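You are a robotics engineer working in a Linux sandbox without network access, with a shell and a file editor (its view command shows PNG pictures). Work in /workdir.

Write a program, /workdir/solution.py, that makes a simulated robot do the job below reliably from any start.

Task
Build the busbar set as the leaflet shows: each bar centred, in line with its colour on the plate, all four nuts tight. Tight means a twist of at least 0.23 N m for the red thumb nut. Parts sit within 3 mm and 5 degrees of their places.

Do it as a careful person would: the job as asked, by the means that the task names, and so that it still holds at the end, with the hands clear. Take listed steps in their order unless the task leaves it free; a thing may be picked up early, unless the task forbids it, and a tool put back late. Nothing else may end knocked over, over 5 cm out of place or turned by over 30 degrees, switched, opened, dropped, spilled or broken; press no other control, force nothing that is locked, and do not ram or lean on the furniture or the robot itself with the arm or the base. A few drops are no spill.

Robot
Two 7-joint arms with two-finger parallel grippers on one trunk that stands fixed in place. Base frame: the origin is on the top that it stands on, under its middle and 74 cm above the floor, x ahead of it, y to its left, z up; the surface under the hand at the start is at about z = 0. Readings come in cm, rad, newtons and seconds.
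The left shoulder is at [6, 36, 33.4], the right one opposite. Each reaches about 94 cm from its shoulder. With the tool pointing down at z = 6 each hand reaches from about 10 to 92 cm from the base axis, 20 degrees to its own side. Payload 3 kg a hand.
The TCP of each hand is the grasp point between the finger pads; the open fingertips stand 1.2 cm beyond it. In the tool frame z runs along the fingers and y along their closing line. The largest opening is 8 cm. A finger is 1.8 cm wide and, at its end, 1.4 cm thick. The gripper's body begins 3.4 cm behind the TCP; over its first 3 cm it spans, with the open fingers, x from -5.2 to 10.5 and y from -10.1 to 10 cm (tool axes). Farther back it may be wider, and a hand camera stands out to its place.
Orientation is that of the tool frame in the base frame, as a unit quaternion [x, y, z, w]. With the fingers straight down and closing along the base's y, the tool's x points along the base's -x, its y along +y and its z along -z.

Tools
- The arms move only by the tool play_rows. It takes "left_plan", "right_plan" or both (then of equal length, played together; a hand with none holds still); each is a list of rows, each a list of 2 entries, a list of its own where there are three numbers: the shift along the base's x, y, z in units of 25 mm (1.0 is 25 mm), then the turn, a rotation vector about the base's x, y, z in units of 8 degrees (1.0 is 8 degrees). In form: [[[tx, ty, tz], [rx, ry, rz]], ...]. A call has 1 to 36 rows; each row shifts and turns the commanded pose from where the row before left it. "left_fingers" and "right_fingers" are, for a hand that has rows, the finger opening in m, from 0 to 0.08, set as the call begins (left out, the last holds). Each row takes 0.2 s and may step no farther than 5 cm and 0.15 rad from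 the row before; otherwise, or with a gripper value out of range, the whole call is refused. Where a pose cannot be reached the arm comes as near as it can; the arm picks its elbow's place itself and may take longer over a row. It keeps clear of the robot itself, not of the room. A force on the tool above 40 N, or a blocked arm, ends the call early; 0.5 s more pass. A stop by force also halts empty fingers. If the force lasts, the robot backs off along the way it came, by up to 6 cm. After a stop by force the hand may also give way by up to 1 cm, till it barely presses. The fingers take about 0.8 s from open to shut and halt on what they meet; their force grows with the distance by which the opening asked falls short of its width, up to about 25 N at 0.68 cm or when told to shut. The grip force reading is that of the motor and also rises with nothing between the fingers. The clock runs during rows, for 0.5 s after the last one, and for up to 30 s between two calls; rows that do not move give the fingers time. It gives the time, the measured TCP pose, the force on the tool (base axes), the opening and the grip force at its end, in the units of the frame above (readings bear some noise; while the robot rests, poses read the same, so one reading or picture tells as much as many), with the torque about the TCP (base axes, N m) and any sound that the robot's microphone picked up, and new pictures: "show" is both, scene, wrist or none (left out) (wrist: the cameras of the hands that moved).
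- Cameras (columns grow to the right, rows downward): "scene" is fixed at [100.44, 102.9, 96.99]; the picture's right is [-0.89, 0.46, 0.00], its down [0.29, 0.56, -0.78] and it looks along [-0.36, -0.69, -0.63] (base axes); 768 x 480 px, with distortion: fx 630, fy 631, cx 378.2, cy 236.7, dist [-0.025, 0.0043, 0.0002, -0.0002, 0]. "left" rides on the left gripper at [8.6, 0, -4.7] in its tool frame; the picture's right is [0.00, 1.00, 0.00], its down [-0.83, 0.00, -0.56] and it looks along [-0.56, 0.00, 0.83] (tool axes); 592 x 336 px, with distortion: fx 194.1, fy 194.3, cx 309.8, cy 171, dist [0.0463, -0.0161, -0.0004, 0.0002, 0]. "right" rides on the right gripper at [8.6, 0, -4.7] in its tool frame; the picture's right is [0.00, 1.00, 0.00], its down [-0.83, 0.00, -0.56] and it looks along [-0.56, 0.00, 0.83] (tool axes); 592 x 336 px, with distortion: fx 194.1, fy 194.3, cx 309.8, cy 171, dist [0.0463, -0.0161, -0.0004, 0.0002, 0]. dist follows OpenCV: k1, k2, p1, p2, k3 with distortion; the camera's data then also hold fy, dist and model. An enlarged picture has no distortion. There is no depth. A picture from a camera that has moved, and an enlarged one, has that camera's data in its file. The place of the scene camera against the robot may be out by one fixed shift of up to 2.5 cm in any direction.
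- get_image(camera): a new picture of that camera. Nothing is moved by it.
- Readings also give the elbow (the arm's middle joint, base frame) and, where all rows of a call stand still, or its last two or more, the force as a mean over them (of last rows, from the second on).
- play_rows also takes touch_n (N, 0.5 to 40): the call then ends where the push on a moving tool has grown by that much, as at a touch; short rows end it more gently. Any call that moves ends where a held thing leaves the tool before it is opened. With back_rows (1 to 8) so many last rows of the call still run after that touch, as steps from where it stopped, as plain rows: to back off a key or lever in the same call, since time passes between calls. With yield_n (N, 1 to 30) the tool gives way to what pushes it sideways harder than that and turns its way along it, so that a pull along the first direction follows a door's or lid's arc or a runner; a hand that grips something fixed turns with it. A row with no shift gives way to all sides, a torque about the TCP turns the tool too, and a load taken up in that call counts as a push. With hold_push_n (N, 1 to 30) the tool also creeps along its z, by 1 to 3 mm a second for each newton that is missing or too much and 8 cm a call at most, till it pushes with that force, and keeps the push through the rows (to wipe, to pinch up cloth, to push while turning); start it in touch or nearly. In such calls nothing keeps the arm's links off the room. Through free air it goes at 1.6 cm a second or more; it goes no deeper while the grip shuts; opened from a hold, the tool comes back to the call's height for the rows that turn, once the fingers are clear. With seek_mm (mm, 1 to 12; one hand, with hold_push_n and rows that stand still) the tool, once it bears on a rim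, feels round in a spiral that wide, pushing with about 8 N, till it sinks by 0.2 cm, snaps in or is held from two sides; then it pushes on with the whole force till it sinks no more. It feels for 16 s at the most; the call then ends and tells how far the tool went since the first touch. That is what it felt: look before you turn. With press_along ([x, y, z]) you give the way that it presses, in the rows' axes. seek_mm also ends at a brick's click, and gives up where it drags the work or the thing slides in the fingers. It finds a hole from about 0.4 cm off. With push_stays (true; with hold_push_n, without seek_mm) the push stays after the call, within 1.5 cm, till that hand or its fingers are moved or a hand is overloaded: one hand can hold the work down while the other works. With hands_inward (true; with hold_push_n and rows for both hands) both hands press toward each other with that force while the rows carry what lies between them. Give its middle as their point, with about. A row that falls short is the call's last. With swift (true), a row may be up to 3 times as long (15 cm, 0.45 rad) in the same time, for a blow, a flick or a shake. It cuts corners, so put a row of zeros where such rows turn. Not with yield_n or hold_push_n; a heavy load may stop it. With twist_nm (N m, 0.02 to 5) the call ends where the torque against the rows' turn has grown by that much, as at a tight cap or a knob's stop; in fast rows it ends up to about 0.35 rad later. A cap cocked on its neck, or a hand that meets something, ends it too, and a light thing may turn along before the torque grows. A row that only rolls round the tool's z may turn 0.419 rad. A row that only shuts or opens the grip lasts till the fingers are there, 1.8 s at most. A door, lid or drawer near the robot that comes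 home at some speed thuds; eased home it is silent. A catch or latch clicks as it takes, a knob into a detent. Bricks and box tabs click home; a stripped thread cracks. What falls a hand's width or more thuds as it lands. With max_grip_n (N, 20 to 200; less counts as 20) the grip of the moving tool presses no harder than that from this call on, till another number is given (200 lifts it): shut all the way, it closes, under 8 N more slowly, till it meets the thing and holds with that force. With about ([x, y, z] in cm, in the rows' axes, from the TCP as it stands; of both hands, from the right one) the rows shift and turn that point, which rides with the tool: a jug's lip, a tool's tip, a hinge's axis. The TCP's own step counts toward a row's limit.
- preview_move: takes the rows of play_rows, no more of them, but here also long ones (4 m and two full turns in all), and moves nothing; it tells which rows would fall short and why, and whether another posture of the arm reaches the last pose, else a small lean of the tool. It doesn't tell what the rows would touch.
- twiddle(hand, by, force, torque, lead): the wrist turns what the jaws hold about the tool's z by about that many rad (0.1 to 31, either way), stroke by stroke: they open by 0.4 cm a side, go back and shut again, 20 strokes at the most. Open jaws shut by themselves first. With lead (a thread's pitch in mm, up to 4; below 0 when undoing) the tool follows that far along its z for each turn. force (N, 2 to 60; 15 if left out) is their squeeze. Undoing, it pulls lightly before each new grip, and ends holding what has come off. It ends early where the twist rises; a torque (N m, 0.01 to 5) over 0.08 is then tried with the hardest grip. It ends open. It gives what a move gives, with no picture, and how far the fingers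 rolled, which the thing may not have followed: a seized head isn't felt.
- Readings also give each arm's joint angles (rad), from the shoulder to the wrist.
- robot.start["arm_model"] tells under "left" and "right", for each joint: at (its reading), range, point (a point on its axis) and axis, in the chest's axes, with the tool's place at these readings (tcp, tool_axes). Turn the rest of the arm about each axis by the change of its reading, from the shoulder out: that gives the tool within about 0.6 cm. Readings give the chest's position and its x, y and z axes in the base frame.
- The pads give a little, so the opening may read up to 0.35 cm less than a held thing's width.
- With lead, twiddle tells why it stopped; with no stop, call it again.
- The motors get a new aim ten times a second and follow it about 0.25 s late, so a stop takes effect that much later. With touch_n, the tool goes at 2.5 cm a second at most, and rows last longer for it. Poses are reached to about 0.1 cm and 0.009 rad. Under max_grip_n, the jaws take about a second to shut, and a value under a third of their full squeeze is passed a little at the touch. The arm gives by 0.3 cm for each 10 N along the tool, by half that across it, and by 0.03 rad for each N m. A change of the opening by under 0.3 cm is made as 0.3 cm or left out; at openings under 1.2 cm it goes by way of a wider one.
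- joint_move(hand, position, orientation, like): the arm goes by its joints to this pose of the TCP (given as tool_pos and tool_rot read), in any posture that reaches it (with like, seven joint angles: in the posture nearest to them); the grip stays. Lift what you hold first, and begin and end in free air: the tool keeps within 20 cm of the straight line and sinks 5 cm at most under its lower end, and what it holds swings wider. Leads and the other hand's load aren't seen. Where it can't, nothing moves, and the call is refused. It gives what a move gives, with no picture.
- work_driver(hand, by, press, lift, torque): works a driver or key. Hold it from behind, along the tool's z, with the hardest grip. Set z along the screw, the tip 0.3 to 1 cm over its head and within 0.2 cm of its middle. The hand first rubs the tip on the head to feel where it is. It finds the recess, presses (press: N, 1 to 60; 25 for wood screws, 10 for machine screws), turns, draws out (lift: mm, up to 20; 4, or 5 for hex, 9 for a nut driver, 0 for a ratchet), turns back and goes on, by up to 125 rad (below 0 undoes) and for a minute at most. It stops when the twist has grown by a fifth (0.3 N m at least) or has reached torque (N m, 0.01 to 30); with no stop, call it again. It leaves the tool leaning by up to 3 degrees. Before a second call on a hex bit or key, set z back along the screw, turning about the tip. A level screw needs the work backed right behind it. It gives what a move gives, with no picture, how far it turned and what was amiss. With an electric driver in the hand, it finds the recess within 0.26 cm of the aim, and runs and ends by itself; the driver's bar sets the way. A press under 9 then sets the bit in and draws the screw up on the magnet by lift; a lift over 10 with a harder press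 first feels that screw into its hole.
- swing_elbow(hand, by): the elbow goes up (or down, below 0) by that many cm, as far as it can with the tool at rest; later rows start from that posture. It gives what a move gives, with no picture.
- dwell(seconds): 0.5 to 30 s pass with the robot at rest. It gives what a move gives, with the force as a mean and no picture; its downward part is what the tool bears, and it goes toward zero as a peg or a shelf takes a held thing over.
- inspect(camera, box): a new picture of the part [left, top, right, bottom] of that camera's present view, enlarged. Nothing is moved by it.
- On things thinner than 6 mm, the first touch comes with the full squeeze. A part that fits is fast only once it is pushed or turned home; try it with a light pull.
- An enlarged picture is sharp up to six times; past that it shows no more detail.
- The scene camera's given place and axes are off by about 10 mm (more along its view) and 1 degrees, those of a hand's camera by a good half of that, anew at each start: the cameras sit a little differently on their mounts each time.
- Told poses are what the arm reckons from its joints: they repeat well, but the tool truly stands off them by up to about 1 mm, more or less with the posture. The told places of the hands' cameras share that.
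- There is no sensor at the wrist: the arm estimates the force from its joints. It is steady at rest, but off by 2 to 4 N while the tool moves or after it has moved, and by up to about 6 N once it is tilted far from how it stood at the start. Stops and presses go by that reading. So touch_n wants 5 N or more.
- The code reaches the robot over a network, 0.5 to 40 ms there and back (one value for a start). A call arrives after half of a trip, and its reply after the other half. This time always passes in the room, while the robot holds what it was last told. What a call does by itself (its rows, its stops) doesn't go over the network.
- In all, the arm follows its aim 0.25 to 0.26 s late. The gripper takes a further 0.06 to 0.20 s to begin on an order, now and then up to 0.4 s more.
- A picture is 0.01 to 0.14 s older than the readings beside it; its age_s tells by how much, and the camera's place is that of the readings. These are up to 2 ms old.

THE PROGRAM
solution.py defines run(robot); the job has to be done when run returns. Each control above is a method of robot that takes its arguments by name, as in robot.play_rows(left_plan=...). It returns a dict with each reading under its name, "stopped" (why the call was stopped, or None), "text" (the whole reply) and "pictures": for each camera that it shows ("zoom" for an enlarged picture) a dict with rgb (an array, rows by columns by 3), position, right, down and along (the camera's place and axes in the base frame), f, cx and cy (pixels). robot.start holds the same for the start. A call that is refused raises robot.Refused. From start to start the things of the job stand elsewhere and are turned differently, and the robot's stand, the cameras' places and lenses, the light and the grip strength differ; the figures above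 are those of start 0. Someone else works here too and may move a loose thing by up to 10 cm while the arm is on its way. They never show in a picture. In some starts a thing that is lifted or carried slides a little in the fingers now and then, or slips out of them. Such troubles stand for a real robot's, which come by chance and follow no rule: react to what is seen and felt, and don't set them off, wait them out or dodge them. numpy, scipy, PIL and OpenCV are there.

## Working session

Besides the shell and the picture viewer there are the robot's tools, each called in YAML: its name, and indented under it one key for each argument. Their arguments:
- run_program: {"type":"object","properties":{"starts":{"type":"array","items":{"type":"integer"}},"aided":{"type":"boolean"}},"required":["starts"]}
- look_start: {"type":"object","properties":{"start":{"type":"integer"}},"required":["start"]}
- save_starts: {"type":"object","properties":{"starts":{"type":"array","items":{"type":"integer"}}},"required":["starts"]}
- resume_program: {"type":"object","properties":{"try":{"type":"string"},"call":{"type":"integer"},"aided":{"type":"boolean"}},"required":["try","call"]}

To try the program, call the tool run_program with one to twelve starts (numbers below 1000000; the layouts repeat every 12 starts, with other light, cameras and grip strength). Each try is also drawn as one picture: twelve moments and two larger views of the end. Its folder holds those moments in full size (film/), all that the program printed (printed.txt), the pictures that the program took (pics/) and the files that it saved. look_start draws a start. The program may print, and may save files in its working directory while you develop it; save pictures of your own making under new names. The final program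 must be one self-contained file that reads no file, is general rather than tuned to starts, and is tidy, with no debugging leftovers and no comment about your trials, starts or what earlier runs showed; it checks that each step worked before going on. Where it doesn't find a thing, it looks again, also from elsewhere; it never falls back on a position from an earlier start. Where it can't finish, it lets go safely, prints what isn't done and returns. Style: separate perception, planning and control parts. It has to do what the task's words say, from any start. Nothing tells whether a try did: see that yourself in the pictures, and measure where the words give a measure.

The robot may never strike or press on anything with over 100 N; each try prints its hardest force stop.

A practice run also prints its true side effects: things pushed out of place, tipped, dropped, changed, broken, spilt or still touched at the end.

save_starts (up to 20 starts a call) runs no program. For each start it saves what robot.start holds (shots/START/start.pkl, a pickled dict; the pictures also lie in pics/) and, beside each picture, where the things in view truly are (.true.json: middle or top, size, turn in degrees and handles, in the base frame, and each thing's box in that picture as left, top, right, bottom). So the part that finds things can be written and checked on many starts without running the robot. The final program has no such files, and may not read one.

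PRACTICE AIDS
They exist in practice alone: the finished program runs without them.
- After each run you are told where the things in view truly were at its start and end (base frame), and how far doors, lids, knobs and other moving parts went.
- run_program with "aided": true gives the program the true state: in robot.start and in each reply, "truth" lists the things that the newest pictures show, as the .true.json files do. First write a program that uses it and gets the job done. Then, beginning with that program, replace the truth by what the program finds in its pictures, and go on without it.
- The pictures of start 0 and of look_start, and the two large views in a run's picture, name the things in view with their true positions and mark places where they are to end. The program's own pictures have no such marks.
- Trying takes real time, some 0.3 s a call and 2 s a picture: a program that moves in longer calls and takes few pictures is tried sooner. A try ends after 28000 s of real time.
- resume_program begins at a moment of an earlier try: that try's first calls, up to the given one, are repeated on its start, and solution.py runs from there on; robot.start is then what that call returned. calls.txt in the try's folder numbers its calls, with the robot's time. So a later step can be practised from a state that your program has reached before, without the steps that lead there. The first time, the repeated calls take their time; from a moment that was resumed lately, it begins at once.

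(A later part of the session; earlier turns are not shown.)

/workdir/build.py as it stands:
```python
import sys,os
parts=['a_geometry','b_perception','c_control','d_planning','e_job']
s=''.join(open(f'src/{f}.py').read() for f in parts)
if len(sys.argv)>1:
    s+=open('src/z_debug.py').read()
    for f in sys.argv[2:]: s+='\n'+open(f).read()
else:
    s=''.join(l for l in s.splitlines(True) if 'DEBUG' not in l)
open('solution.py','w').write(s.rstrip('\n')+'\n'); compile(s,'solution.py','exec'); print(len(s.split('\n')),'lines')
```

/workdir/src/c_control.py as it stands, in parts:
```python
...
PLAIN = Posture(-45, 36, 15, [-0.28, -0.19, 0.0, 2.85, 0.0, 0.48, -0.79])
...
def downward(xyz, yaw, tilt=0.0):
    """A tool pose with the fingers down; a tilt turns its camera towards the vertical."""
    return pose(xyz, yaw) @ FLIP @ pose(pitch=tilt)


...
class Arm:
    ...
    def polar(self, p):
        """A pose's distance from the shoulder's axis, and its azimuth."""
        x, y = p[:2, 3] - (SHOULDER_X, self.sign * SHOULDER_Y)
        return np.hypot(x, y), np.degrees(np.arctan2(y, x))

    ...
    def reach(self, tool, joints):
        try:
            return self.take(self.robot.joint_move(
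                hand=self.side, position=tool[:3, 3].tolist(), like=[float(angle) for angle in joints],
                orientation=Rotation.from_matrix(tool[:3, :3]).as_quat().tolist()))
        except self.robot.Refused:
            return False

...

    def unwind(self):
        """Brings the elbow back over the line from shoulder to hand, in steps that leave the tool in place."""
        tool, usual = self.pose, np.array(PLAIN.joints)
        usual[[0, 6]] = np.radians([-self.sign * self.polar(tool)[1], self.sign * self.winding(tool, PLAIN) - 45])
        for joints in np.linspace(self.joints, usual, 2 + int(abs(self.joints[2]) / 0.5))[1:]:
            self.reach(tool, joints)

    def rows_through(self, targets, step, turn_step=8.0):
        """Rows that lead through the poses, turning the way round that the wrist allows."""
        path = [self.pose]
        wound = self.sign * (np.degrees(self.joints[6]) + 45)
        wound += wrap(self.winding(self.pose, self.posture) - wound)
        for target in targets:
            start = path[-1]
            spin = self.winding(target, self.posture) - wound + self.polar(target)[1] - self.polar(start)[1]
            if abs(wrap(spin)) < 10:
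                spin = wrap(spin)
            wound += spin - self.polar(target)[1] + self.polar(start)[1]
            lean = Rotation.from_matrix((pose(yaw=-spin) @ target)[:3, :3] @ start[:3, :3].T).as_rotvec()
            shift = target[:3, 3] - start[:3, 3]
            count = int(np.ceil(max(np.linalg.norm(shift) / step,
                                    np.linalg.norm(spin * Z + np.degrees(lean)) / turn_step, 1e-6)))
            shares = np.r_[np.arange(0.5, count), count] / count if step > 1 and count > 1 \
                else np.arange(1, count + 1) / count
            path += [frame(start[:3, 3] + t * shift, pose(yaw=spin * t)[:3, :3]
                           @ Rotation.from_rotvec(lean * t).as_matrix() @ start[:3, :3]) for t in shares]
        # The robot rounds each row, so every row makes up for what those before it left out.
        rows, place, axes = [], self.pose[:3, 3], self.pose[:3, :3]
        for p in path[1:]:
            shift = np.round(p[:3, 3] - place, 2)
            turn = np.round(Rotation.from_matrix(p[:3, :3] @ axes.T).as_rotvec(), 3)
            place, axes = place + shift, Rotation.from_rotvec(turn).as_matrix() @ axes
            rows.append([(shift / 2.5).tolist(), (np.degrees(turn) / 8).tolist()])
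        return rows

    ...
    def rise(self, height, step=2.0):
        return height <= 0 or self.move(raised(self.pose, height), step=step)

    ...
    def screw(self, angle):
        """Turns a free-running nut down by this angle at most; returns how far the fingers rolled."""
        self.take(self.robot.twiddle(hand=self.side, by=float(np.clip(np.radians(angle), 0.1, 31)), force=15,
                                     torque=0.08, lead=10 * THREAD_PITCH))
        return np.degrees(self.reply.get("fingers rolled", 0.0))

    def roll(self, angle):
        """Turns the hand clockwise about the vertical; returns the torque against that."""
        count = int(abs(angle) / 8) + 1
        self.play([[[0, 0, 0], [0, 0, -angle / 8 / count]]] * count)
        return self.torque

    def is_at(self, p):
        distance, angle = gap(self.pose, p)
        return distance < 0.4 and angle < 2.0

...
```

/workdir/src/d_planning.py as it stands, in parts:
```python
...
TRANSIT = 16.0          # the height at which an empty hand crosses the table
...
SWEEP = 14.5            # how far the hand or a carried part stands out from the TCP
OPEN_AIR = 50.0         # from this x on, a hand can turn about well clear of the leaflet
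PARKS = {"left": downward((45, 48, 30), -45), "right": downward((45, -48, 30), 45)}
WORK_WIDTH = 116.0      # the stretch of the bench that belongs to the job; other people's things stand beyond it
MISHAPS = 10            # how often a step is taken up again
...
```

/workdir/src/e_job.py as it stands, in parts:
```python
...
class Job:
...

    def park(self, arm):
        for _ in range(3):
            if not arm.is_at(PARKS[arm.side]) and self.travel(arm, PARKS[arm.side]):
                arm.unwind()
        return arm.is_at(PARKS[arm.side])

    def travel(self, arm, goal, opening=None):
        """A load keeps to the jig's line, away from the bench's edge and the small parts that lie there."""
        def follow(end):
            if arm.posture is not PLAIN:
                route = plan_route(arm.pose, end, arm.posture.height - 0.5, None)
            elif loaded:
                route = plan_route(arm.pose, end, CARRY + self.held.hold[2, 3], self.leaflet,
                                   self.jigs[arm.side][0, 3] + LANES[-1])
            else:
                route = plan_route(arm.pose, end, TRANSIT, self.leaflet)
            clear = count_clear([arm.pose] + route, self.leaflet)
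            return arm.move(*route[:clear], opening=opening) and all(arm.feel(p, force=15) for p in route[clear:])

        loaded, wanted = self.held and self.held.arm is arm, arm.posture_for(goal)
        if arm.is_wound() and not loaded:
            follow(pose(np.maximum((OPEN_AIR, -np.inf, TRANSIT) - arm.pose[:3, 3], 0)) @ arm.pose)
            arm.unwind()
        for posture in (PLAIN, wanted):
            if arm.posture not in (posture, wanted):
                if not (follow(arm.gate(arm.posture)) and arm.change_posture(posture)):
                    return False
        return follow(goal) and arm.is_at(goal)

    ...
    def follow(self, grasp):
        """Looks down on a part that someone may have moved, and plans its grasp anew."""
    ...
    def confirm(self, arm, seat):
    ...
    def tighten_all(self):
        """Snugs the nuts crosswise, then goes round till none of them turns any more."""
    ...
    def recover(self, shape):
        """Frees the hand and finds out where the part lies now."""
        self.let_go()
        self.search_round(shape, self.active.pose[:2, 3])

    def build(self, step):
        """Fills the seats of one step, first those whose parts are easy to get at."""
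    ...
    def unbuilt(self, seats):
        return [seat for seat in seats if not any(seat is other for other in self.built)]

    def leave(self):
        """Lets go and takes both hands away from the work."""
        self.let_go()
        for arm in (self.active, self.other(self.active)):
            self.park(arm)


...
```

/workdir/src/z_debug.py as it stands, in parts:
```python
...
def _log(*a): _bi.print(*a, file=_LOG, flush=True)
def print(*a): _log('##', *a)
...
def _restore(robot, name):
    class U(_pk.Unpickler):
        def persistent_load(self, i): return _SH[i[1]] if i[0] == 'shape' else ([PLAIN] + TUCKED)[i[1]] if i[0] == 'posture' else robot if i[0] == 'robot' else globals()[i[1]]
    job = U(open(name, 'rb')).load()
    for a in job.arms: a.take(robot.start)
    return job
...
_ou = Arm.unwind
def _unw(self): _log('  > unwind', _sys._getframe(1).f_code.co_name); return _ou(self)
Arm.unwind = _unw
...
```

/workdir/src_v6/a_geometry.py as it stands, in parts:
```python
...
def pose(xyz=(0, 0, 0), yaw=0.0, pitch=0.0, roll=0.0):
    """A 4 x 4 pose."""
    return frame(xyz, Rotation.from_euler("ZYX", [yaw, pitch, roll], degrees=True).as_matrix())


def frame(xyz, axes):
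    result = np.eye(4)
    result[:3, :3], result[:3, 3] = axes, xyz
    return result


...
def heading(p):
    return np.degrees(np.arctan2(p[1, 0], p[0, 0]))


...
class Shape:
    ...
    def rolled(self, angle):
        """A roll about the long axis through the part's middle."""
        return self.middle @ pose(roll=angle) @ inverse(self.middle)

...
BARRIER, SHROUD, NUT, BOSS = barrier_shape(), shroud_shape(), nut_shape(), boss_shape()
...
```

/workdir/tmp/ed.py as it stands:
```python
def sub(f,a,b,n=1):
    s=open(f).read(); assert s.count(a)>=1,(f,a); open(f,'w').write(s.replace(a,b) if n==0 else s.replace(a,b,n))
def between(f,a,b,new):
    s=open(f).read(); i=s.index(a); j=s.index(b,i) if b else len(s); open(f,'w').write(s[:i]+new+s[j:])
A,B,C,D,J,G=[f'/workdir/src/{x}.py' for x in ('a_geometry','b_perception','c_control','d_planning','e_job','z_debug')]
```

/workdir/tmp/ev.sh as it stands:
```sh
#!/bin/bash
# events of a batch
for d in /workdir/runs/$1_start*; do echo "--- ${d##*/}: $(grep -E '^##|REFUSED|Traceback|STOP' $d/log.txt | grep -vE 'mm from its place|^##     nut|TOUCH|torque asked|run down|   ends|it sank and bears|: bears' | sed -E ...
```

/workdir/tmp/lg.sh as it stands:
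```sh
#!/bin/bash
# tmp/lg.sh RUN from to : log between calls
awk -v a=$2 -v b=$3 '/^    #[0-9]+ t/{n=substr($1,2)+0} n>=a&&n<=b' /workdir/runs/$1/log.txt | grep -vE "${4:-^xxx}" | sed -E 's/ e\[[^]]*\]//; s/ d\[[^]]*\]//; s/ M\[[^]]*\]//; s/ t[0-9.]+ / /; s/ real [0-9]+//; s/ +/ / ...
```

```bash
cd /workdir && tail -2 runs/048_start47/calls.txt; ls runs/048_start47/state*; n=$(tail -1 runs/048_start47/calls.txt | cut -d' ' -f1); s=$(ls runs/048_start47/state* | sed -E 's/.*state([0-9]+).pkl/\1/' | sort -n | tail -1); cat > exp.py <<E
def _main(robot):
    cases=[('042_start25',399,399),('048_start47',$n,$s),('047_start48',485,470),('047_start53',213,213)]
    def tm(run,n): return float([l for l in open(f'/workdir/runs/{run}/calls.txt') if l.startswith(f'{n} ')][0].split()[1])
    run,n,s=min(cases,key=lambda c:abs(tm(*c[:2])-robot.start['time']))
    job=_restore(robot,f'/workdir/runs/{run}/state{s}.pkl'); job.failures=getattr(job,'failures',[]); job.doubts=[]
    if run=='047_start48':
        job.loose=[]; job.active=job.arms[0]; job.recover(NUT)
    if run=='048_start47': job.built+=job.unbuilt(job.steps[2])
    for step in job.steps[:3 if run in('048_start47','047_start53') else 9]:
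        if job.unbuilt(step): job.build(step)
    if run=='048_start47': job.confirm(job.arms[0],job.steps[2][0])
    if run=='042_start25': job.tighten_all()
    job.leave(); print('end',job.doubts)
E
python3 build.py debug exp.py
```

```text
400 677.0 s play_rows
401 678.2 s joint_move
runs/048_start47/state0.pkl
runs/048_start47/state37.pkl
runs/048_start47/state71.pkl
2065 lines
```

resume_program:
  try: "042_start25"
  call: 399
  aided: true

```text
start 25: the program ran to its end; ended at 2245 s after 1218 calls; force stops 0; side effects: none; picture: runs/049_start25/film.png
truly, at the start (base frame, cm): brown support middle [65.3, -9.1, 1.3], turned 169.0 degrees; grey clamp middle [47.0, 26.7, 1.0], turned 179.0 degrees; brown support middle [59.5, -8.6, 1.3], turned 176.0 degrees; grey clamp middle [36.4, 27.0, 1.0], turned 165.0 degrees; red busbar middle [47.3, -44.9, 1.8], turned 94.0 degrees; yellow busbar middle [55.6, -44.3, 1.8], turned 94.0 degrees; blue busbar middle [43.1, -45.2, 1.8], turned 94.0 degrees; black busbar middle [51.4, -44.6, 1.8], turned 94.0 degrees; phase barrier middle [38.9, -45.5, 3.1], turned 94.0 degrees; phase barrier middle [34.7, -45.8, 3.1], turned 94.0 degrees; phase barrier middle [30.5, -46.1, 3.1], turned 94.0 degrees; clear shroud middle [60.5, 20.7, 1.2], turned 81.0 degrees; red thumb nut middle [64.5, -25.0, 0.8], turned 97.0 degrees; red thumb nut middle [58.7, -22.4, 0.8], turned 86.0 degrees; red thumb nut middle [67.8, 6.1, 0.8], turned 81.0 degrees; red thumb nut middle [61.6, 3.8, 0.8], turned 82.0 degrees
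truly, at the end (base frame, cm): brown support middle [45.1, 1.1, 2.6], turned -94.0 degrees; grey clamp middle [45.2, 1.2, 5.3], turned -94.0 degrees; brown support middle [43.8, -15.9, 2.6], turned 85.0 degrees; grey clamp middle [43.8, -15.8, 5.3], turned 86.0 degrees; red busbar middle [39.4, -7.0, 4.1], turned 85.0 degrees; yellow busbar middle [42.8, -7.2, 4.1], turned 85.0 degrees; blue busbar middle [46.1, -7.6, 4.1], turned 85.0 degrees; black busbar middle [49.5, -7.8, 4.1], turned 85.0 degrees; phase barrier middle [47.8, -7.6, 4.0], turned 86.0 degrees; phase barrier middle [41.1, -7.1, 4.0], turned -94.0 degrees; phase barrier middle [44.5, -7.4, 4.0], turned -95.0 degrees; clear shroud middle [44.4, -7.3, 7.5], turned 85.0 degrees; red thumb nut middle [36.3, -15.3, 7.5], turned 119.0 degrees; red thumb nut middle [51.3, -16.4, 7.4], turned -104.0 degrees; red thumb nut middle [37.7, 1.7, 7.5], turned 52.0 degrees; red thumb nut middle [52.6, 0.5, 7.5], turned 16.0 degrees
## end []
 real 2423
```

resume_program:
  try: "047_start48"
  call: 485
  aided: true

```text
start 48: the program ran to its end; ended at 1497 s after 44 calls; force stops 0; side effects: none; picture: runs/050_start48/film.png
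truly, at the start (base frame, cm): brown support middle [66.0, 6.5, 1.3], turned -172.0 degrees; grey clamp middle [36.9, 29.3, 1.0], turned -170.0 degrees; brown support middle [60.3, 7.3, 1.3], turned -173.0 degrees; grey clamp middle [27.7, 34.9, 1.0], turned 180.0 degrees; red busbar middle [61.7, -29.3, 1.8], turned 107.0 degrees; yellow busbar middle [69.7, -26.8, 1.8], turned 107.0 degrees; blue busbar middle [57.7, -30.6, 1.8], turned 107.0 degrees; black busbar middle [65.7, -28.1, 1.8], turned 107.0 degrees; phase barrier middle [53.7, -31.8, 3.1], turned 107.0 degrees; phase barrier middle [49.7, -33.1, 3.1], turned 107.0 degrees; phase barrier middle [45.7, -34.3, 3.1], turned 107.0 degrees; clear shroud middle [50.9, 35.0, 1.2], turned 87.0 degrees; red thumb nut middle [66.2, -6.5, 0.8], turned 95.0 degrees; red thumb nut middle [60.6, -5.4, 0.8], turned 100.0 degrees; red thumb nut middle [63.3, 19.8, 0.8], turned 95.0 degrees; red thumb nut middle [55.2, 20.4, 0.8], turned 100.0 degrees
truly, at the end (base frame, cm): brown support middle [44.8, -5.3, 2.6], turned 100.0 degrees; grey clamp middle [44.8, -5.3, 5.3], turned 100.0 degrees; brown support middle [41.9, 11.5, 2.6], turned -80.0 degrees; grey clamp middle [41.9, 11.4, 5.3], turned 100.0 degrees; red busbar middle [38.3, 2.2, 4.1], turned 100.0 degrees; yellow busbar middle [41.7, 2.8, 4.1], turned 100.0 degrees; blue busbar middle [45.1, 3.4, 4.1], turned 100.0 degrees; black busbar middle [48.4, 3.9, 4.1], turned 100.0 degrees; phase barrier middle [46.7, 3.7, 4.0], turned 100.0 degrees; phase barrier middle [43.4, 3.0, 4.0], turned 100.0 degrees; phase barrier middle [40.0, 2.5, 4.0], turned 100.0 degrees; clear shroud middle [43.3, 3.1, 7.5], turned 100.0 degrees; red thumb nut middle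 [52.2, -4.0, 7.6], turned 128.0 degrees; red thumb nut middle [37.4, -6.6, 7.6], turned 132.0 degrees; red thumb nut middle [34.5, 10.2, 7.6], turned 146.0 degrees; red thumb nut middle [49.3, 12.7, 7.6], turned 14.0 degrees
## end []
 real 1221
```

```bash
cd /workdir && tmp/ev.sh 049; tmp/ev.sh 050; grep -E "^  > |^=====" runs/050_start48/log.txt | cut -c1-90 | head -14; grep -E "leant|unwind travel" runs/049_start25/log.txt | cut -c1-100; tmp/lg.sh 049_start25 1 7 'view|TRUTH|make_room|approach|fallen|fit' | cut -c1-120; python3 tmp/nuts.py 049 | cut -c1-400; grep -E "^##     nut" runs/049_start25/log.txt | sed -E 's/\[.*\]//; s/## +nut //' | awk '{printf "%s:%s/%s ", $1,$3,$5}'; grep ": bears" runs/049_start25/log.txt
```

```text
--- 049_start25: end [];
--- 050_start48: end [];
  > recover call 0 real 978 
  > search_round call 0 real 978  
===== fill call 24 real 1022 nut 4 left (34.56,10.14,7.31|-90.30,-0.01,0.00) hold[0.   0. 
  > make_room call 24 real 1022 left (34.56,10.14,7.31|-90.30,-0.01,0.00) hold[0.   0.   1
  > approach call 24 real 1022 left (34.56,10.14,7.31|-90.30,-0.01,0.00) hold[0.   0.   1.
  > take call 27 real 1027 left (34.55,10.03,7.32|-90.30,-0.04,0.00) hold[0.   0.   1.55] 
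  > run_down call 30 real 1031 nut 4
  > unwind travel
  > unwind park
  > unwind travel
    #3 t1039.4 r (51.19,-16.48,15.96|-113.00,-0.13,0.60) w4.55 F[-0.6 -0.8 -0.2] M[ 0.16 -0.18  0.06
  > unwind travel
 #1 r (51.18,-16.48,15.98|-112.84,-0.06,0.51) w4.55 F[ 0.5 0.1 -1.5] q1.6,-1.1,0.4 
 > unwind travel
 #2 r (51.15,-16.46,15.98|-112.84,0.16,0.38) w4.55 F[ 0. -1.2 -0.9] q1.8,-1.3,0.8 
 #3 r (51.19,-16.48,15.96|-113.00,-0.13,0.60) w4.55 F[-0.6 -0.8 -0.2] [ 2.1 -1.28 -1.57 2.31 -1.36 1.38 -3.07] EL[28.3, 
 #4 r (51.18,-16.45,15.95|-113.10,-0.35,0.32) w4.55 F[-1.3 -1.3 -0.7] q-0.7,1.0,-0.4 
 #5 r (44.97,-48.04,30.04|45.28,0.17,0.19) w4.55 F[-0.4 -0.5 0.2] q-1.3,1.0,0.6 
 > unwind park
 #6 r (44.92,-48.04,29.99|45.28,0.21,0.09) w4.55 F[-0.2 -0.7 0.2] q-0.8,0.4,0.2 
 #7 r (44.95,-48.01,30.04|45.28,0.21,0.09) w4.55 F[-1. -1.9 -1.5] q-0.3,0.0,-0.0 
049_start25 grip 23.0
   1 | -414:7/-9(15) -309:9/-2(16) -204:15/0(15) -99:14/4(15) -17:25/2(22) | -7:30/17(10) -4:37/19(2) -3:34/16(1) -2:38/17(2) | -1:26/14(1) 0:30/19(1) 0:37/16(1)
   2 | -346:5/-2(11) -241:11/-0(15) -138:16/5(13) -50:21/15(-2) | 0:35/16(19) 0:35/18(1) 0:31/13(-0) 0:34/19(0) | 0:34/14(-0) 0:37/20(-0) 0:42/15(0)
   3 | -452:7/-2(17) -348:12/4(13) -242:13/4(16) -138:14/2(15) -33:23/4(15) | -8:36/16(26) -6:36/21(2) -4:36/17(2) -2:28/18(1) | -1:24/18(0) -1:38/25(1) 0:36/15(0)
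   4 | -316:11/2(14) -209:5/-5(17) -104:9/-2(14) -44:21/13(0) | -8:33/20(6) -6:40/26(2) -4:32/19(2) | -3:39/20(2) -2:34/21(0) 0:37/21(1)
1:0.07/14.9 1:0.09/15.7 1:0.15/15.1 1:0.14/14.7 1:0.25/22.5 2:0.05/10.6 2:0.11/14.7 2:0.16/13.1 2:0.21/-2.0 3:0.07/17.1 3:0.12/13.0 3:0.13/16.4 3:0.14/14.6 3:0.23/15.2 4:0.11/13.9 4:0.05/16.8 4:0.09/14.3 4:0.21/0.1 1:0.3/9.8 1:0.37/2.2 1:0.34/1.1 1:0.38/1.7 2:0.35/19.3 2:0.35/0.8 2:0.31/-0.2 2:0.34/0.2 3:0.36/25.7 3:0.36/1.7 3:0.36/2.4 3:0.28/1.2 4:0.33/6.5 4:0.4/2.5 4:0.32/1.5 1:0.26/0.8 1:0.3/0.9 1:0.37/0.8 2:0.34/-0.2 2:0.37/-0.1 2:0.42/0.0 3:0.24/0.5 3:0.38/0.7 3:0.36/0.1 4:0.39/2.0 4:0.34/0.4 4:0.37/1.2 ## nut 1: bears 0.30 N m
## nut 2: bears 0.37 N m
## nut 3: bears 0.36 N m
## nut 4: bears 0.37 N m
```

resume_program:
  try: "048_start47"
  call: 401
  aided: true

```text
start 47: the program ran to its end; ended at 706 s after 18 calls; force stops 0; side effects: none; picture: runs/051_start47/film.png
truly, at the start (base frame, cm): brown support middle [67.4, 1.9, 1.3], turned -171.0 degrees; grey clamp middle [42.7, 25.8, 1.0], turned -179.0 degrees; brown support middle [61.5, 1.5, 1.3], turned -172.0 degrees; grey clamp middle [30.5, 28.1, 1.0], turned 155.0 degrees; red busbar middle [53.4, -34.7, 1.8], turned 97.0 degrees; yellow busbar middle [61.8, -33.6, 1.8], turned 97.0 degrees; blue busbar middle [49.3, -35.2, 1.8], turned 97.0 degrees; black busbar middle [57.6, -34.1, 1.8], turned 97.0 degrees; phase barrier middle [45.1, -35.8, 3.1], turned 97.0 degrees; phase barrier middle [41.0, -36.3, 3.1], turned 97.0 degrees; phase barrier middle [36.8, -36.8, 3.1], turned 97.0 degrees; clear shroud middle [57.3, 31.2, 1.2], turned 97.0 degrees; red thumb nut middle [66.3, -19.7, 0.8], turned 61.0 degrees; red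 thumb nut middle [66.7, -13.1, 0.8], turned 75.0 degrees; red thumb nut middle [65.5, 16.2, 0.8], turned 95.0 degrees; red thumb nut middle [60.3, 16.3, 0.8], turned 88.0 degrees
truly, at the end (base frame, cm): brown support middle [46.0, 7.2, 2.6], turned -87.0 degrees; grey clamp middle [42.7, 25.8, 1.0], turned -179.0 degrees; brown support middle [47.1, -9.8, 2.6], turned 94.0 degrees; grey clamp middle [30.5, 28.1, 1.0], turned 155.0 degrees; red busbar middle [41.5, -1.6, 4.1], turned 94.0 degrees; yellow busbar middle [44.9, -1.4, 4.1], turned 94.0 degrees; blue busbar middle [48.3, -1.2, 4.1], turned 94.0 degrees; black busbar middle [51.7, -1.0, 4.1], turned 93.0 degrees; phase barrier middle [43.1, -1.6, 4.0], turned 93.0 degrees; phase barrier middle [46.5, -1.4, 4.0], turned 94.0 degrees; phase barrier middle [49.9, -1.1, 4.0], turned -87.0 degrees; clear shroud middle [57.3, 31.2, 1.2], turned 97.0 degrees; red thumb nut middle [66.3, -19.7, 0.8], turned 61.0 degrees; red thumb nut middle [66.7, -13.1, 0.8], turned 75.0 degrees; red thumb nut middle [65.5, 16.2, 0.8], turned 95.0 degrees; red thumb nut middle [60.3, 16.3, 0.8], turned 88.0 degrees
## end []
 real 170
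```

```bash
cd /workdir && grep -E "^    #3 " runs/049_start25/log.txt | cut -c100-300; grep "TRUTH phase barrier (43" runs/051_start47/log.txt | tail -2; grep -E "^## barr" runs/051_start47/log.txt; grep -h "fingers rolled" runs/049_start25/log.txt runs/050_start48/log.txt | sed -E 's/ F\[[^]]*\] M\[[^]]*\]//' | cut -c1-120; grep -A6 "unwind travel" runs/050_start48/log.txt | grep -v TRUTH | sed -E 's/ F\[[^]]*\] M\[[^]]*\]//' | cut -c1-140; cd tmp; cat > e4.py <<'E'
from ed import *
between(C,'    def unwind(','    def rows_through(','''    def unwind(self):
        """Goes by the joints to the usual posture: elbow up, tool down, last joint in the middle of its range."""
        azimuth = self.polar(self.pose)[1]
        return self.reach(downward(self.pose[:3, 3], azimuth + self.sign * PLAIN.middle),
                          [-self.sign * np.radians(azimuth)] + PLAIN.joints[1:])

''')
sub(J,'''            follow(pose(np.maximum((OPEN_AIR, -np.inf, TRANSIT) - arm.pose[:3, 3], 0)) @ arm.pose)
''','''            follow(frame(np.maximum(arm.pose[:3, 3], OPEN_AIR), arm.pose[:3, :3]))
''')
sub(D,'''OPEN_AIR = 50.0         # from this x on, a hand can turn about well clear of the leaflet
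PARKS = {"left": downward((45, 48, 30), -45), "right": downward((45, -48, 30), 45)}
''','''OPEN_AIR = (52, -np.inf, 22)        # from this x and this height on, a hand can turn about freely
PARKS = {"left": downward((45, 48, 30), -28), "right": downward((45, -48, 30), 28)}
''')
E
python3 e4.py
```

```text
6] [ 2.1  -1.28 -1.57  2.31 -1.36  1.38 -3.07] EL[28.3, -58.09, 42.4]  ['the right upper arm leant on something, up to 7 N']
        TRUTH phase barrier (43.3, -1.5, 4.0) 94.0 4
        TRUTH phase barrier (43.1, -1.6, 4.0) 93.0 0
## barrier 1: 1.0 mm from its place
    #23 t1143.8 l (37.65,1.73,8.62|75.46,-0.40,-0.60) w4.48 q-0.4,1.1,-1.0  ['fingers rolled: 19.024', 'strokes: 7']
    #24 t1198.0 l (37.69,1.69,8.42|157.27,0.67,-0.14) w4.48 q-0.2,0.9,-0.8  ['fingers rolled: 11.135', 'strokes: 5']
    #32 t1374.5 l (34.56,10.15,8.60|79.86,-0.19,-0.31) w4.45 q-0.6,1.2,-0.9  ['fingers rolled: 12.741', 'strokes: 8']
    #33 t1446.0 l (34.55,10.12,8.35|79.61,0.38,-0.28) w4.45 q-0.6,1.2,-0.9  ['fingers rolled: 15.708', 'strokes: 6']
    #34 t1468.7 l (34.55,10.08,8.34|101.45,0.48,0.05) w4.45 q-0.6,1.2,-0.9  ['fingers rolled: 1.71', 'strokes: 2']
  > unwind travel
    #38 t1475.3 l (50.07,10.14,15.89|101.70,0.57,-0.02) w4.45 [-0.87  1.58  1.64  2.24 -1.53  1.62 -3.14] EL[32.61, 54.9, 33.8]  
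    #39 t1482.5 l (49.98,10.14,15.94|101.36,0.64,0.06) w4.45 q-1.3,1.8,0.9  
    #40 t1487.5 l (49.96,10.10,15.98|101.61,0.72,0.15) w4.45 q1.4,-0.8,0.3  
    #41 t1492.5 l (44.99,47.99,29.95|-44.92,-0.49,-0.29) w4.45 q0.9,-1.1,-0.8  
  > unwind park
    #42 t1493.8 l (44.96,47.99,29.91|-44.92,-0.24,-0.27) w4.45 q0.6,-0.8,-0.5  
```

```bash
cd /workdir/tmp; cat > e5.py <<'E'
from ed import *
between(C,'    def unwind(','    def rows_through(','''    def unwind(self, place):
        """Goes by the joints to a place: elbow up, tool down, and the last joint in the middle of its range."""
        azimuth = self.polar(pose(place))[1]
        return self.reach(downward(place, azimuth + self.sign * PLAIN.middle),
                          [-self.sign * np.radians(azimuth)] + PLAIN.joints[1:])

    def wrist_turn(self):
        """How far the last joint stands from the middle of its range, counted like the tool's heading."""
        return self.sign * (np.degrees(self.joints[6]) + 45)

''')
sub(C,'''        path = [self.pose]
        wound = self.sign * (np.degrees(self.joints[6]) + 45)
''','''        path, wound = [self.pose], self.wrist_turn()
''')
sub(C,'''        """Turns a free-running nut down by this angle at most; returns how far the fingers rolled."""''','''        """Turns a free-running nut down by this angle at most, and the open hand back from the end of its range;
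        returns how far the fingers rolled."""''')
sub(C,'''        return np.degrees(self.reply.get("fingers rolled", 0.0))
''','''        rolled = np.degrees(self.reply.get("fingers rolled", 0.0))
        self.roll(min(0.0, self.wrist_turn() + 75))
        return rolled
''')
sub(J,'''            follow(frame(np.maximum(arm.pose[:3, 3], OPEN_AIR), arm.pose[:3, :3]))
            arm.unwind()
''','''            arm.rise(OPEN_AIR[2] - arm.pose[2, 3])
            arm.unwind(np.maximum(arm.pose[:3, 3], OPEN_AIR))
''')
between(J,'    def park(','    def travel(','''    def park(self, arm):
        goal = PARKS[arm.side]
        for _ in range(3):
            if not arm.is_at(goal) and self.travel(arm, goal):
                arm.unwind(goal[:3, 3])
        return arm.is_at(goal)

''')
sub(G,"def _unw(self): _log('  > unwind', _sys._getframe(1).f_code.co_name); return _ou(self)","def _unw(self, p): _log('  > unwind', _sys._getframe(1).f_code.co_name); return _ou(self, p)")
E
python3 e5.py; sed -n '/def travel/,/def survey/p' ../src/e_job.py | tail -14; sed -n '/def roll/,/def is_at/p' ../src/c_control.py
```

```text
            clear = count_clear([arm.pose] + route, self.leaflet)
            return arm.move(*route[:clear], opening=opening) and all(arm.feel(p, force=15) for p in route[clear:])

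        loaded, wanted = self.held and self.held.arm is arm, arm.posture_for(goal)
        if arm.is_wound() and not loaded:
            arm.rise(OPEN_AIR[2] - arm.pose[2, 3])
            arm.unwind(np.maximum(arm.pose[:3, 3], OPEN_AIR))
        for posture in (PLAIN, wanted):
            if arm.posture not in (posture, wanted):
                if not (follow(arm.gate(arm.posture)) and arm.change_posture(posture)):
                    return False
        return follow(goal) and arm.is_at(goal)

    def survey(self):
    def roll(self, angle):
        """Turns the hand clockwise about the vertical; returns the torque against that."""
        count = int(abs(angle) / 8) + 1
        self.play([[[0, 0, 0], [0, 0, -angle / 8 / count]]] * count)
        return self.torque

    def is_at(self, p):
```

```bash
cd /workdir; python3 build.py debug
```

```text
2057 lines
```

run_program:
  starts: [54,55,56,57,58,59,60,61]
  aided: true

```text
start 54: the program ran to its end; ended at 2043 s after 1192 calls; force stops 0; side effects: none; picture: runs/052_start54/film.png
truly, at the start (base frame, cm): brown support middle [66.4, 0.0, 1.3], turned -176.0 degrees; grey clamp middle [45.0, 31.0, 1.0], turned -179.0 degrees; brown support middle [60.7, -0.9, 1.3], turned 176.0 degrees; grey clamp middle [40.0, 26.6, 1.0], turned -177.0 degrees; red busbar middle [46.6, -39.7, 1.8], turned 82.0 degrees; yellow busbar middle [54.9, -40.8, 1.8], turned 82.0 degrees; blue busbar middle [42.4, -39.2, 1.8], turned 82.0 degrees; black busbar middle [50.8, -40.3, 1.8], turned 82.0 degrees; phase barrier middle [38.3, -38.6, 3.1], turned 82.0 degrees; phase barrier middle [34.1, -38.1, 3.1], turned 82.0 degrees; phase barrier middle [30.0, -37.5, 3.1], turned 82.0 degrees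; clear shroud middle [59.1, 29.7, 1.2], turned 79.0 degrees; red thumb nut middle [56.2, -22.8, 0.8], turned 65.0 degrees; red thumb nut middle [62.0, -20.3, 0.8], turned 69.0 degrees; red thumb nut middle [67.2, 13.1, 0.8], turned 97.0 degrees; red thumb nut middle [62.3, 12.2, 0.8], turned 101.0 degrees
truly, at the end (base frame, cm): brown support middle [45.7, -9.9, 2.6], turned 90.0 degrees; grey clamp middle [45.7, -10.0, 5.3], turned 90.0 degrees; brown support middle [45.7, 7.1, 2.6], turned -90.0 degrees; grey clamp middle [45.7, 7.1, 5.3], turned -90.0 degrees; red busbar middle [40.6, -1.5, 4.1], turned 90.0 degrees; yellow busbar middle [44.0, -1.4, 4.1], turned 90.0 degrees; blue busbar middle [47.4, -1.4, 4.1], turned 90.0 degrees; black busbar middle [50.8, -1.4, 4.1], turned 90.0 degrees; phase barrier middle [45.7, -1.5, 4.0], turned 90.0 degrees; phase barrier middle [42.3, -1.4, 4.0], turned -90.0 degrees; phase barrier middle [49.1, -1.4, 4.0], turned -90.0 degrees; clear shroud middle [45.7, -1.3, 7.5], turned 90.0 degrees; red thumb nut middle [38.2, -9.9, 7.5], turned 125.0 degrees; red thumb nut middle [53.2, -10.0, 7.5], turned 55.0 degrees; red thumb nut middle [38.2, 7.1, 7.5], turned -69.0 degrees; red thumb nut middle [53.2, 7.0, 7.5], turned 71.0 degrees
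## The busbar set is built.
 real 2147

start 55: the program ran to its end; ended at 1976 s after 1235 calls; force stops 0; side effects: none; picture: runs/052_start55/film.png
truly, at the start (base frame, cm): brown support middle [66.2, -9.7, 1.3], turned 175.0 degrees; grey clamp middle [46.8, 22.9, 1.0], turned 178.0 degrees; brown support middle [61.3, -6.2, 1.3], turned 178.0 degrees; grey clamp middle [39.9, 27.1, 1.0], turned 161.0 degrees; red busbar middle [49.5, -39.0, 1.8], turned 81.0 degrees; yellow busbar middle [57.8, -40.4, 1.8], turned 81.0 degrees; blue busbar middle [45.3, -38.4, 1.8], turned 81.0 degrees; black busbar middle [53.6, -39.7, 1.8], turned 81.0 degrees; phase barrier middle [41.2, -37.7, 3.1], turned 81.0 degrees; phase barrier middle [37.0, -37.0, 3.1], turned 81.0 degrees; phase barrier middle [32.9, -36.3, 3.1], turned 81.0 degrees; clear shroud middle [65.1, 24.7, 1.2], turned 84.0 degrees; red thumb nut middle [65.5, -26.4, 0.8], turned 59.0 degrees; red thumb nut middle [59.0, -22.0, 0.8], turned 78.0 degrees; red thumb nut middle [68.9, 6.1, 0.8], turned 117.0 degrees; red thumb nut middle [62.4, 7.3, 0.8], turned 82.0 degrees
truly, at the end (base frame, cm): brown support middle [46.9, 2.3, 2.6], turned -96.0 degrees; grey clamp middle [46.8, 2.3, 5.3], turned -96.0 degrees; brown support middle [45.2, -14.7, 2.6], turned 84.0 degrees; grey clamp middle [45.1, -14.6, 5.3], turned 84.0 degrees; red busbar middle [40.9, -5.6, 4.1], turned 84.0 degrees; yellow busbar middle [44.3, -5.9, 4.1], turned 84.0 degrees; blue busbar middle [47.7, -6.3, 4.1], turned 84.0 degrees; black busbar middle [51.1, -6.6, 4.1], turned 84.0 degrees; phase barrier middle [46.0, -6.2, 4.0], turned 84.0 degrees; phase barrier middle [42.6, -5.8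, 4.0], turned -95.0 degrees; phase barrier middle [49.3, -6.7, 4.0], turned -96.0 degrees; clear shroud middle [46.0, -6.1, 7.5], turned 84.0 degrees; red thumb nut middle [52.6, -15.4, 7.5], turned -22.0 degrees; red thumb nut middle [37.7, -13.9, 7.5], turned 12.0 degrees; red thumb nut middle [39.4, 3.0, 7.5], turned 66.0 degrees; red thumb nut middle [54.3, 1.6, 7.5], turned 107.0 degrees
## The busbar set is built.
 real 2024

start 56: the program ran to its end; ended at 2829 s after 2193 calls; force stops 0; side effects: none; picture: runs/052_start56/film.png
truly, at the start (base frame, cm): brown support middle [65.1, -8.8, 1.3], turned 176.0 degrees; grey clamp middle [47.6, 29.2, 1.0], turned 164.0 degrees; brown support middle [60.2, -7.1, 1.3], turned 174.0 degrees; grey clamp middle [39.7, 27.5, 1.0], turned 168.0 degrees; red busbar middle [55.3, -43.1, 1.8], turned 89.0 degrees; yellow busbar middle [63.7, -43.3, 1.8], turned 89.0 degrees; blue busbar middle [51.1, -43.0, 1.8], turned 89.0 degrees; black busbar middle [59.5, -43.2, 1.8], turned 89.0 degrees; phase barrier middle [46.9, -42.9, 3.1], turned 89.0 degrees; phase barrier middle [42.7, -42.8, 3.1], turned 89.0 degrees; phase barrier middle [38.5, -42.7, 3.1], turned 89.0 degrees; clear shroud middle [61.9, 23.3, 1.2], turned 85.0 degrees; red thumb nut middle [63.6, -24.5, 0.8], turned 109.0 degrees; red thumb nut middle [59.0, -20.7, 0.8], turned 85.0 degrees; red thumb nut middle [67.1, 5.1, 0.8], turned 64.0 degrees; red thumb nut middle [61.0, 5.4, 0.8], turned 84.0 degrees
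truly, at the end (base frame, cm): brown support middle [44.6, -14.2, 2.6], turned 85.0 degrees; grey clamp middle [46.0, 2.8, 5.3], turned -95.0 degrees; brown support middle [46.0, 2.8, 2.6], turned -95.0 degrees; grey clamp middle [44.6, -14.2, 5.3], turned -95.0 degrees; red busbar middle [40.2, -5.4, 4.1], turned 85.0 degrees; yellow busbar middle [43.6, -5.6, 4.1], turned 85.0 degrees; blue busbar middle [47.0, -6.0, 4.1], turned 85.0 degrees; black busbar middle [50.4, -6.1, 4.1], turned 85.0 degrees; phase barrier middle [42.0, -5.4, 4.0], turned 85.0 degrees; phase barrier middle [48.7, -6.0, 4.0], turned 85.0 degrees; phase barrier middle [45.3, -5.7, 4.0], turned 86.0 degrees; clear shroud middle [45.4, -5.6, 7.5], turned 85.0 degrees; red thumb nut middle [52.1, -14.8, 7.5], turned -6.0 degrees; red thumb nut middle [37.2, -13.6, 7.5], turned 80.0 degrees; red thumb nut middle [38.6, 3.4, 7.5], turned 15.0 degrees; red thumb nut middle [53.5, 2.1, 7.4], turned -24.0 degrees
## The busbar set is built.
 real 3609

start 57: the program ran to its end; ended at 1980 s after 1320 calls; force stops 0; side effects: none; picture: runs/052_start57/film.png
truly, at the start (base frame, cm): brown support middle [65.5, -10.9, 1.3], turned 175.0 degrees; grey clamp middle [47.0, 19.0, 1.0], turned 177.0 degrees; brown support middle [59.7, -11.2, 1.3], turned 174.0 degrees; grey clamp middle [36.0, 23.1, 1.0], turned 176.0 degrees; red busbar middle [43.1, -44.6, 1.8], turned 63.0 degrees; yellow busbar middle [50.6, -48.5, 1.8], turned 63.0 degrees; blue busbar middle [39.4, -42.7, 1.8], turned 63.0 degrees; black busbar middle [46.8, -46.6, 1.8], turned 63.0 degrees; phase barrier middle [35.7, -40.8, 3.1], turned 63.0 degrees; phase barrier middle [31.9, -38.8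, 3.1], turned 63.0 degrees; phase barrier middle [28.2, -36.9, 3.1], turned 63.0 degrees; clear shroud middle [62.0, 23.3, 1.2], turned 86.0 degrees; red thumb nut middle [54.5, -28.8, 0.8], turned 56.0 degrees; red thumb nut middle [57.6, -23.5, 0.8], turned 91.0 degrees; red thumb nut middle [65.2, 5.9, 0.8], turned 80.0 degrees; red thumb nut middle [59.7, 1.9, 0.8], turned 83.0 degrees
truly, at the end (base frame, cm): brown support middle [43.6, 0.6, 2.6], turned -96.0 degrees; grey clamp middle [43.6, 0.6, 5.3], turned -97.0 degrees; brown support middle [41.8, -16.4, 2.6], turned 84.0 degrees; grey clamp middle [41.8, -16.3, 5.3], turned 84.0 degrees; red busbar middle [37.7, -7.3, 4.1], turned 84.0 degrees; yellow busbar middle [41.0, -7.7, 4.1], turned 84.0 degrees; blue busbar middle [44.4, -8.1, 4.1], turned 84.0 degrees; black busbar middle [47.8, -8.3, 4.1], turned 84.0 degrees; phase barrier middle [39.4, -7.4, 4.0], turned -96.0 degrees; phase barrier middle [42.8, -7.8, 4.0], turned -96.0 degrees; phase barrier middle [46.1, -8.2, 4.0], turned -96.0 degrees; clear shroud middle [42.8, -7.8, 7.5], turned 84.0 degrees; red thumb nut middle [34.3, -15.5, 7.5], turned 164.0 degrees; red thumb nut middle [49.2, -17.2, 7.4], turned -124.0 degrees; red thumb nut middle [36.2, 1.4, 7.5], turned 162.0 degrees; red thumb nut middle [51.1, -0.3, 7.4], turned -26.0 degrees
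## The busbar set is built.
 real 2181

start 58: the program ran to its end; ended at 2166 s after 1469 calls; force stops 0; side effects: none; picture: runs/052_start58/film.png
truly, at the start (base frame, cm): brown support middle [63.3, -10.6, 1.3], turned 169.0 degrees; grey clamp middle [47.9, 25.7, 1.0], turned 168.0 degrees; brown support middle [57.4, -9.4, 1.3], turned 169.0 degrees; red busbar middle [40.6, -41.1, 1.8], turned 66.0 degrees; yellow busbar middle [48.3, -44.6, 1.8], turned 66.0 degrees; blue busbar middle [36.8, -39.4, 1.8], turned 66.0 degrees; black busbar middle [44.4, -42.8, 1.8], turned 66.0 degrees; phase barrier middle [33.0, -37.6, 3.1], turned 66.0 degrees; phase barrier middle [29.2, -35.9, 3.1], turned 66.0 degrees; phase barrier middle [25.3, -34.1, 3.1], turned 66.0 degrees; clear shroud middle [60.1, 18.6, 1.2], turned 79.0 degrees; red thumb nut middle [58.8, -26.3, 0.8], turned 77.0 degrees; red thumb nut middle [54.4, -23.9, 0.8], turned 82.0 degrees; red thumb nut middle [65.3, 2.4, 0.8], turned 87.0 degrees; red thumb nut middle [58.3, 3.1, 0.8], turned 79.0 degrees; bar rest middle [36.8, -39.4, 0.8], turned 66.0 degrees
truly, at the end (base frame, cm): brown support middle [43.1, 0.4, 2.6], turned -98.0 degrees; grey clamp middle [43.0, 0.4, 5.3], turned -98.0 degrees; brown support middle [40.6, -16.5, 2.6], turned 81.0 degrees; grey clamp middle [40.6, -16.4, 5.3], turned 82.0 degrees; red busbar middle [36.8, -7.3, 4.1], turned 82.0 degrees; yellow busbar middle [40.1, -7.8, 4.1], turned 82.0 degrees; blue busbar middle [43.5, -8.2, 4.1], turned -98.0 degrees; black busbar middle [46.9, -8.7, 4.1], turned 82.0 degrees; phase barrier middle [38.5, -7.5, 4.0], turned -98.0 degrees; phase barrier middle [41.8, -8.0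, 4.0], turned -98.0 degrees; phase barrier middle [45.2, -8.6, 4.0], turned 81.0 degrees; clear shroud middle [41.9, -7.9, 7.5], turned 81.0 degrees; red thumb nut middle [48.0, -17.5, 7.4], turned -81.0 degrees; red thumb nut middle [33.2, -15.3, 7.5], turned 118.0 degrees; red thumb nut middle [50.5, -0.7, 7.4], turned -108.0 degrees; red thumb nut middle [35.7, 1.5, 7.5], turned 158.0 degrees
## The busbar set is built.
 real 2424

start 59: the program ran to its end; ended at 2392 s after 1614 calls; force stops 0; side effects: none; picture: runs/052_start59/film.png
truly, at the start (base frame, cm): brown support middle [67.4, 1.9, 1.3], turned -171.0 degrees; grey clamp middle [42.7, 25.8, 1.0], turned -179.0 degrees; brown support middle [61.5, 1.5, 1.3], turned -172.0 degrees; grey clamp middle [30.5, 28.1, 1.0], turned 155.0 degrees; red busbar middle [53.4, -34.7, 1.8], turned 97.0 degrees; yellow busbar middle [61.8, -33.6, 1.8], turned 97.0 degrees; blue busbar middle [49.3, -35.2, 1.8], turned 97.0 degrees; black busbar middle [57.6, -34.1, 1.8], turned 97.0 degrees; phase barrier middle [45.1, -35.8, 3.1], turned 97.0 degrees; phase barrier middle [41.0, -36.3, 3.1], turned 97.0 degrees; phase barrier middle [36.8, -36.8, 3.1], turned 97.0 degrees; clear shroud middle [57.3, 31.2, 1.2], turned 97.0 degrees; red thumb nut middle [66.3, -19.7, 0.8], turned 61.0 degrees; red thumb nut middle [66.7, -13.1, 0.8], turned 75.0 degrees; red thumb nut middle [65.5, 16.2, 0.8], turned 95.0 degrees; red thumb nut middle [60.3, 16.3, 0.8], turned 88.0 degrees
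truly, at the end (base frame, cm): brown support middle [46.0, 7.2, 2.6], turned -86.0 degrees; grey clamp middle [47.0, -9.8, 5.3], turned 93.0 degrees; brown support middle [47.0, -9.8, 2.6], turned 93.0 degrees; grey clamp middle [46.0, 7.2, 5.3], turned 93.0 degrees; red busbar middle [41.4, -1.7, 4.1], turned 94.0 degrees; yellow busbar middle [44.8, -1.4, 4.1], turned 94.0 degrees; blue busbar middle [48.2, -1.1, 4.1], turned 94.0 degrees; black busbar middle [51.6, -1.0, 4.1], turned 93.0 degrees; phase barrier middle [43.1, -1.5, 4.0], turned 94.0 degrees; phase barrier middle [46.5, -1.2, 4.0], turned 94.0 degrees; phase barrier middle [49.9, -1.3, 4.0], turned -86.0 degrees; clear shroud middle [46.5, -1.2, 7.5], turned 94.0 degrees; red thumb nut middle [54.5, -9.3, 7.5], turned -23.0 degrees; red thumb nut middle [39.6, -10.3, 7.5], turned 139.0 degrees; red thumb nut middle [38.5, 6.7, 7.5], turned 111.0 degrees; red thumb nut middle [53.5, 7.6, 7.5], turned 28.0 degrees
## The busbar set is built.
 real 2700

start 60: the program ran to its end; ended at 2155 s after 1391 calls; force stops 0; side effects: none; picture: runs/052_start60/film.png
truly, at the start (base frame, cm): brown support middle [66.0, 6.5, 1.3], turned -172.0 degrees; grey clamp middle [36.9, 29.3, 1.0], turned -170.0 degrees; brown support middle [60.3, 7.3, 1.3], turned -173.0 degrees; grey clamp middle [27.7, 34.9, 1.0], turned 180.0 degrees; red busbar middle [61.7, -29.3, 1.8], turned 107.0 degrees; yellow busbar middle [69.7, -26.8, 1.8], turned 107.0 degrees; blue busbar middle [57.7, -30.6, 1.8], turned 107.0 degrees; black busbar middle [65.7, -28.1, 1.8], turned 107.0 degrees; phase barrier middle [53.7, -31.8, 3.1], turned 107.0 degrees; phase barrier middle [49.7, -33.1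, 3.1], turned 107.0 degrees; phase barrier middle [45.7, -34.3, 3.1], turned 107.0 degrees; clear shroud middle [50.9, 35.0, 1.2], turned 87.0 degrees; red thumb nut middle [66.2, -6.5, 0.8], turned 95.0 degrees; red thumb nut middle [60.6, -5.4, 0.8], turned 100.0 degrees; red thumb nut middle [63.3, 19.8, 0.8], turned 95.0 degrees; red thumb nut middle [55.2, 20.4, 0.8], turned 100.0 degrees
truly, at the end (base frame, cm): brown support middle [44.8, -5.4, 2.6], turned 100.0 degrees; grey clamp middle [44.9, -5.3, 5.3], turned 100.0 degrees; brown support middle [41.9, 11.5, 2.6], turned -80.0 degrees; grey clamp middle [42.0, 11.5, 5.3], turned 100.0 degrees; red busbar middle [38.4, 2.2, 4.1], turned 100.0 degrees; yellow busbar middle [41.7, 2.8, 4.1], turned 100.0 degrees; blue busbar middle [45.1, 3.3, 4.1], turned 100.0 degrees; black busbar middle [48.4, 4.0, 4.1], turned 100.0 degrees; phase barrier middle [43.4, 3.0, 4.0], turned 100.0 degrees; phase barrier middle [40.0, 2.5, 4.0], turned 100.0 degrees; phase barrier middle [46.7, 3.6, 4.0], turned 100.0 degrees; clear shroud middle [43.3, 3.1, 7.5], turned 100.0 degrees; red thumb nut middle [52.2, -4.0, 7.5], turned 67.0 degrees; red thumb nut middle [37.4, -6.6, 7.5], turned 80.0 degrees; red thumb nut middle [34.5, 10.2, 7.5], turned 82.0 degrees; red thumb nut middle [49.3, 12.7, 7.5], turned -101.0 degrees
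## The busbar set is built.
 real 2438

start 61: the program ran to its end; ended at 2116 s after 1391 calls; force stops 0; side effects: none; picture: runs/052_start61/film.png
truly, at the start (base frame, cm): brown support middle [65.3, -9.1, 1.3], turned 169.0 degrees; grey clamp middle [47.0, 26.7, 1.0], turned 179.0 degrees; brown support middle [59.5, -8.6, 1.3], turned 176.0 degrees; grey clamp middle [36.3, 27.0, 1.0], turned 165.0 degrees; red busbar middle [47.3, -44.9, 1.8], turned 94.0 degrees; yellow busbar middle [55.6, -44.3, 1.8], turned 94.0 degrees; blue busbar middle [43.1, -45.2, 1.8], turned 94.0 degrees; black busbar middle [51.4, -44.6, 1.8], turned 94.0 degrees; phase barrier middle [38.9, -45.5, 3.1], turned 94.0 degrees; phase barrier middle [34.7, -45.8, 3.1], turned 94.0 degrees; phase barrier middle [30.5, -46.1, 3.1], turned 94.0 degrees; clear shroud middle [60.5, 20.7, 1.2], turned 81.0 degrees; red thumb nut middle [64.5, -24.9, 0.8], turned 97.0 degrees; red thumb nut middle [58.7, -22.4, 0.8], turned 86.0 degrees; red thumb nut middle [67.8, 6.1, 0.8], turned 81.0 degrees; red thumb nut middle [61.6, 3.8, 0.8], turned 82.0 degrees
truly, at the end (base frame, cm): brown support middle [43.8, -15.9, 2.6], turned 85.0 degrees; grey clamp middle [43.7, -15.8, 5.3], turned 85.0 degrees; brown support middle [45.1, 1.2, 2.6], turned -94.0 degrees; grey clamp middle [45.1, 1.1, 5.3], turned -95.0 degrees; red busbar middle [39.3, -7.0, 4.1], turned 86.0 degrees; yellow busbar middle [42.7, -7.2, 4.1], turned 86.0 degrees; blue busbar middle [46.1, -7.5, 4.1], turned 85.0 degrees; black busbar middle [49.5, -7.7, 4.1], turned 86.0 degrees; phase barrier middle [47.9, -7.7, 4.0], turned 86.0 degrees; phase barrier middle [41.1, -7.1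, 4.0], turned -95.0 degrees; phase barrier middle [44.5, -7.4, 4.0], turned -95.0 degrees; clear shroud middle [44.5, -7.3, 7.5], turned 85.0 degrees; red thumb nut middle [51.3, -16.4, 7.4], turned -56.0 degrees; red thumb nut middle [36.3, -15.3, 7.5], turned 156.0 degrees; red thumb nut middle [37.7, 1.7, 7.5], turned 107.0 degrees; red thumb nut middle [52.6, 0.5, 7.4], turned -76.0 degrees
## The busbar set is built.
 real 2308
```

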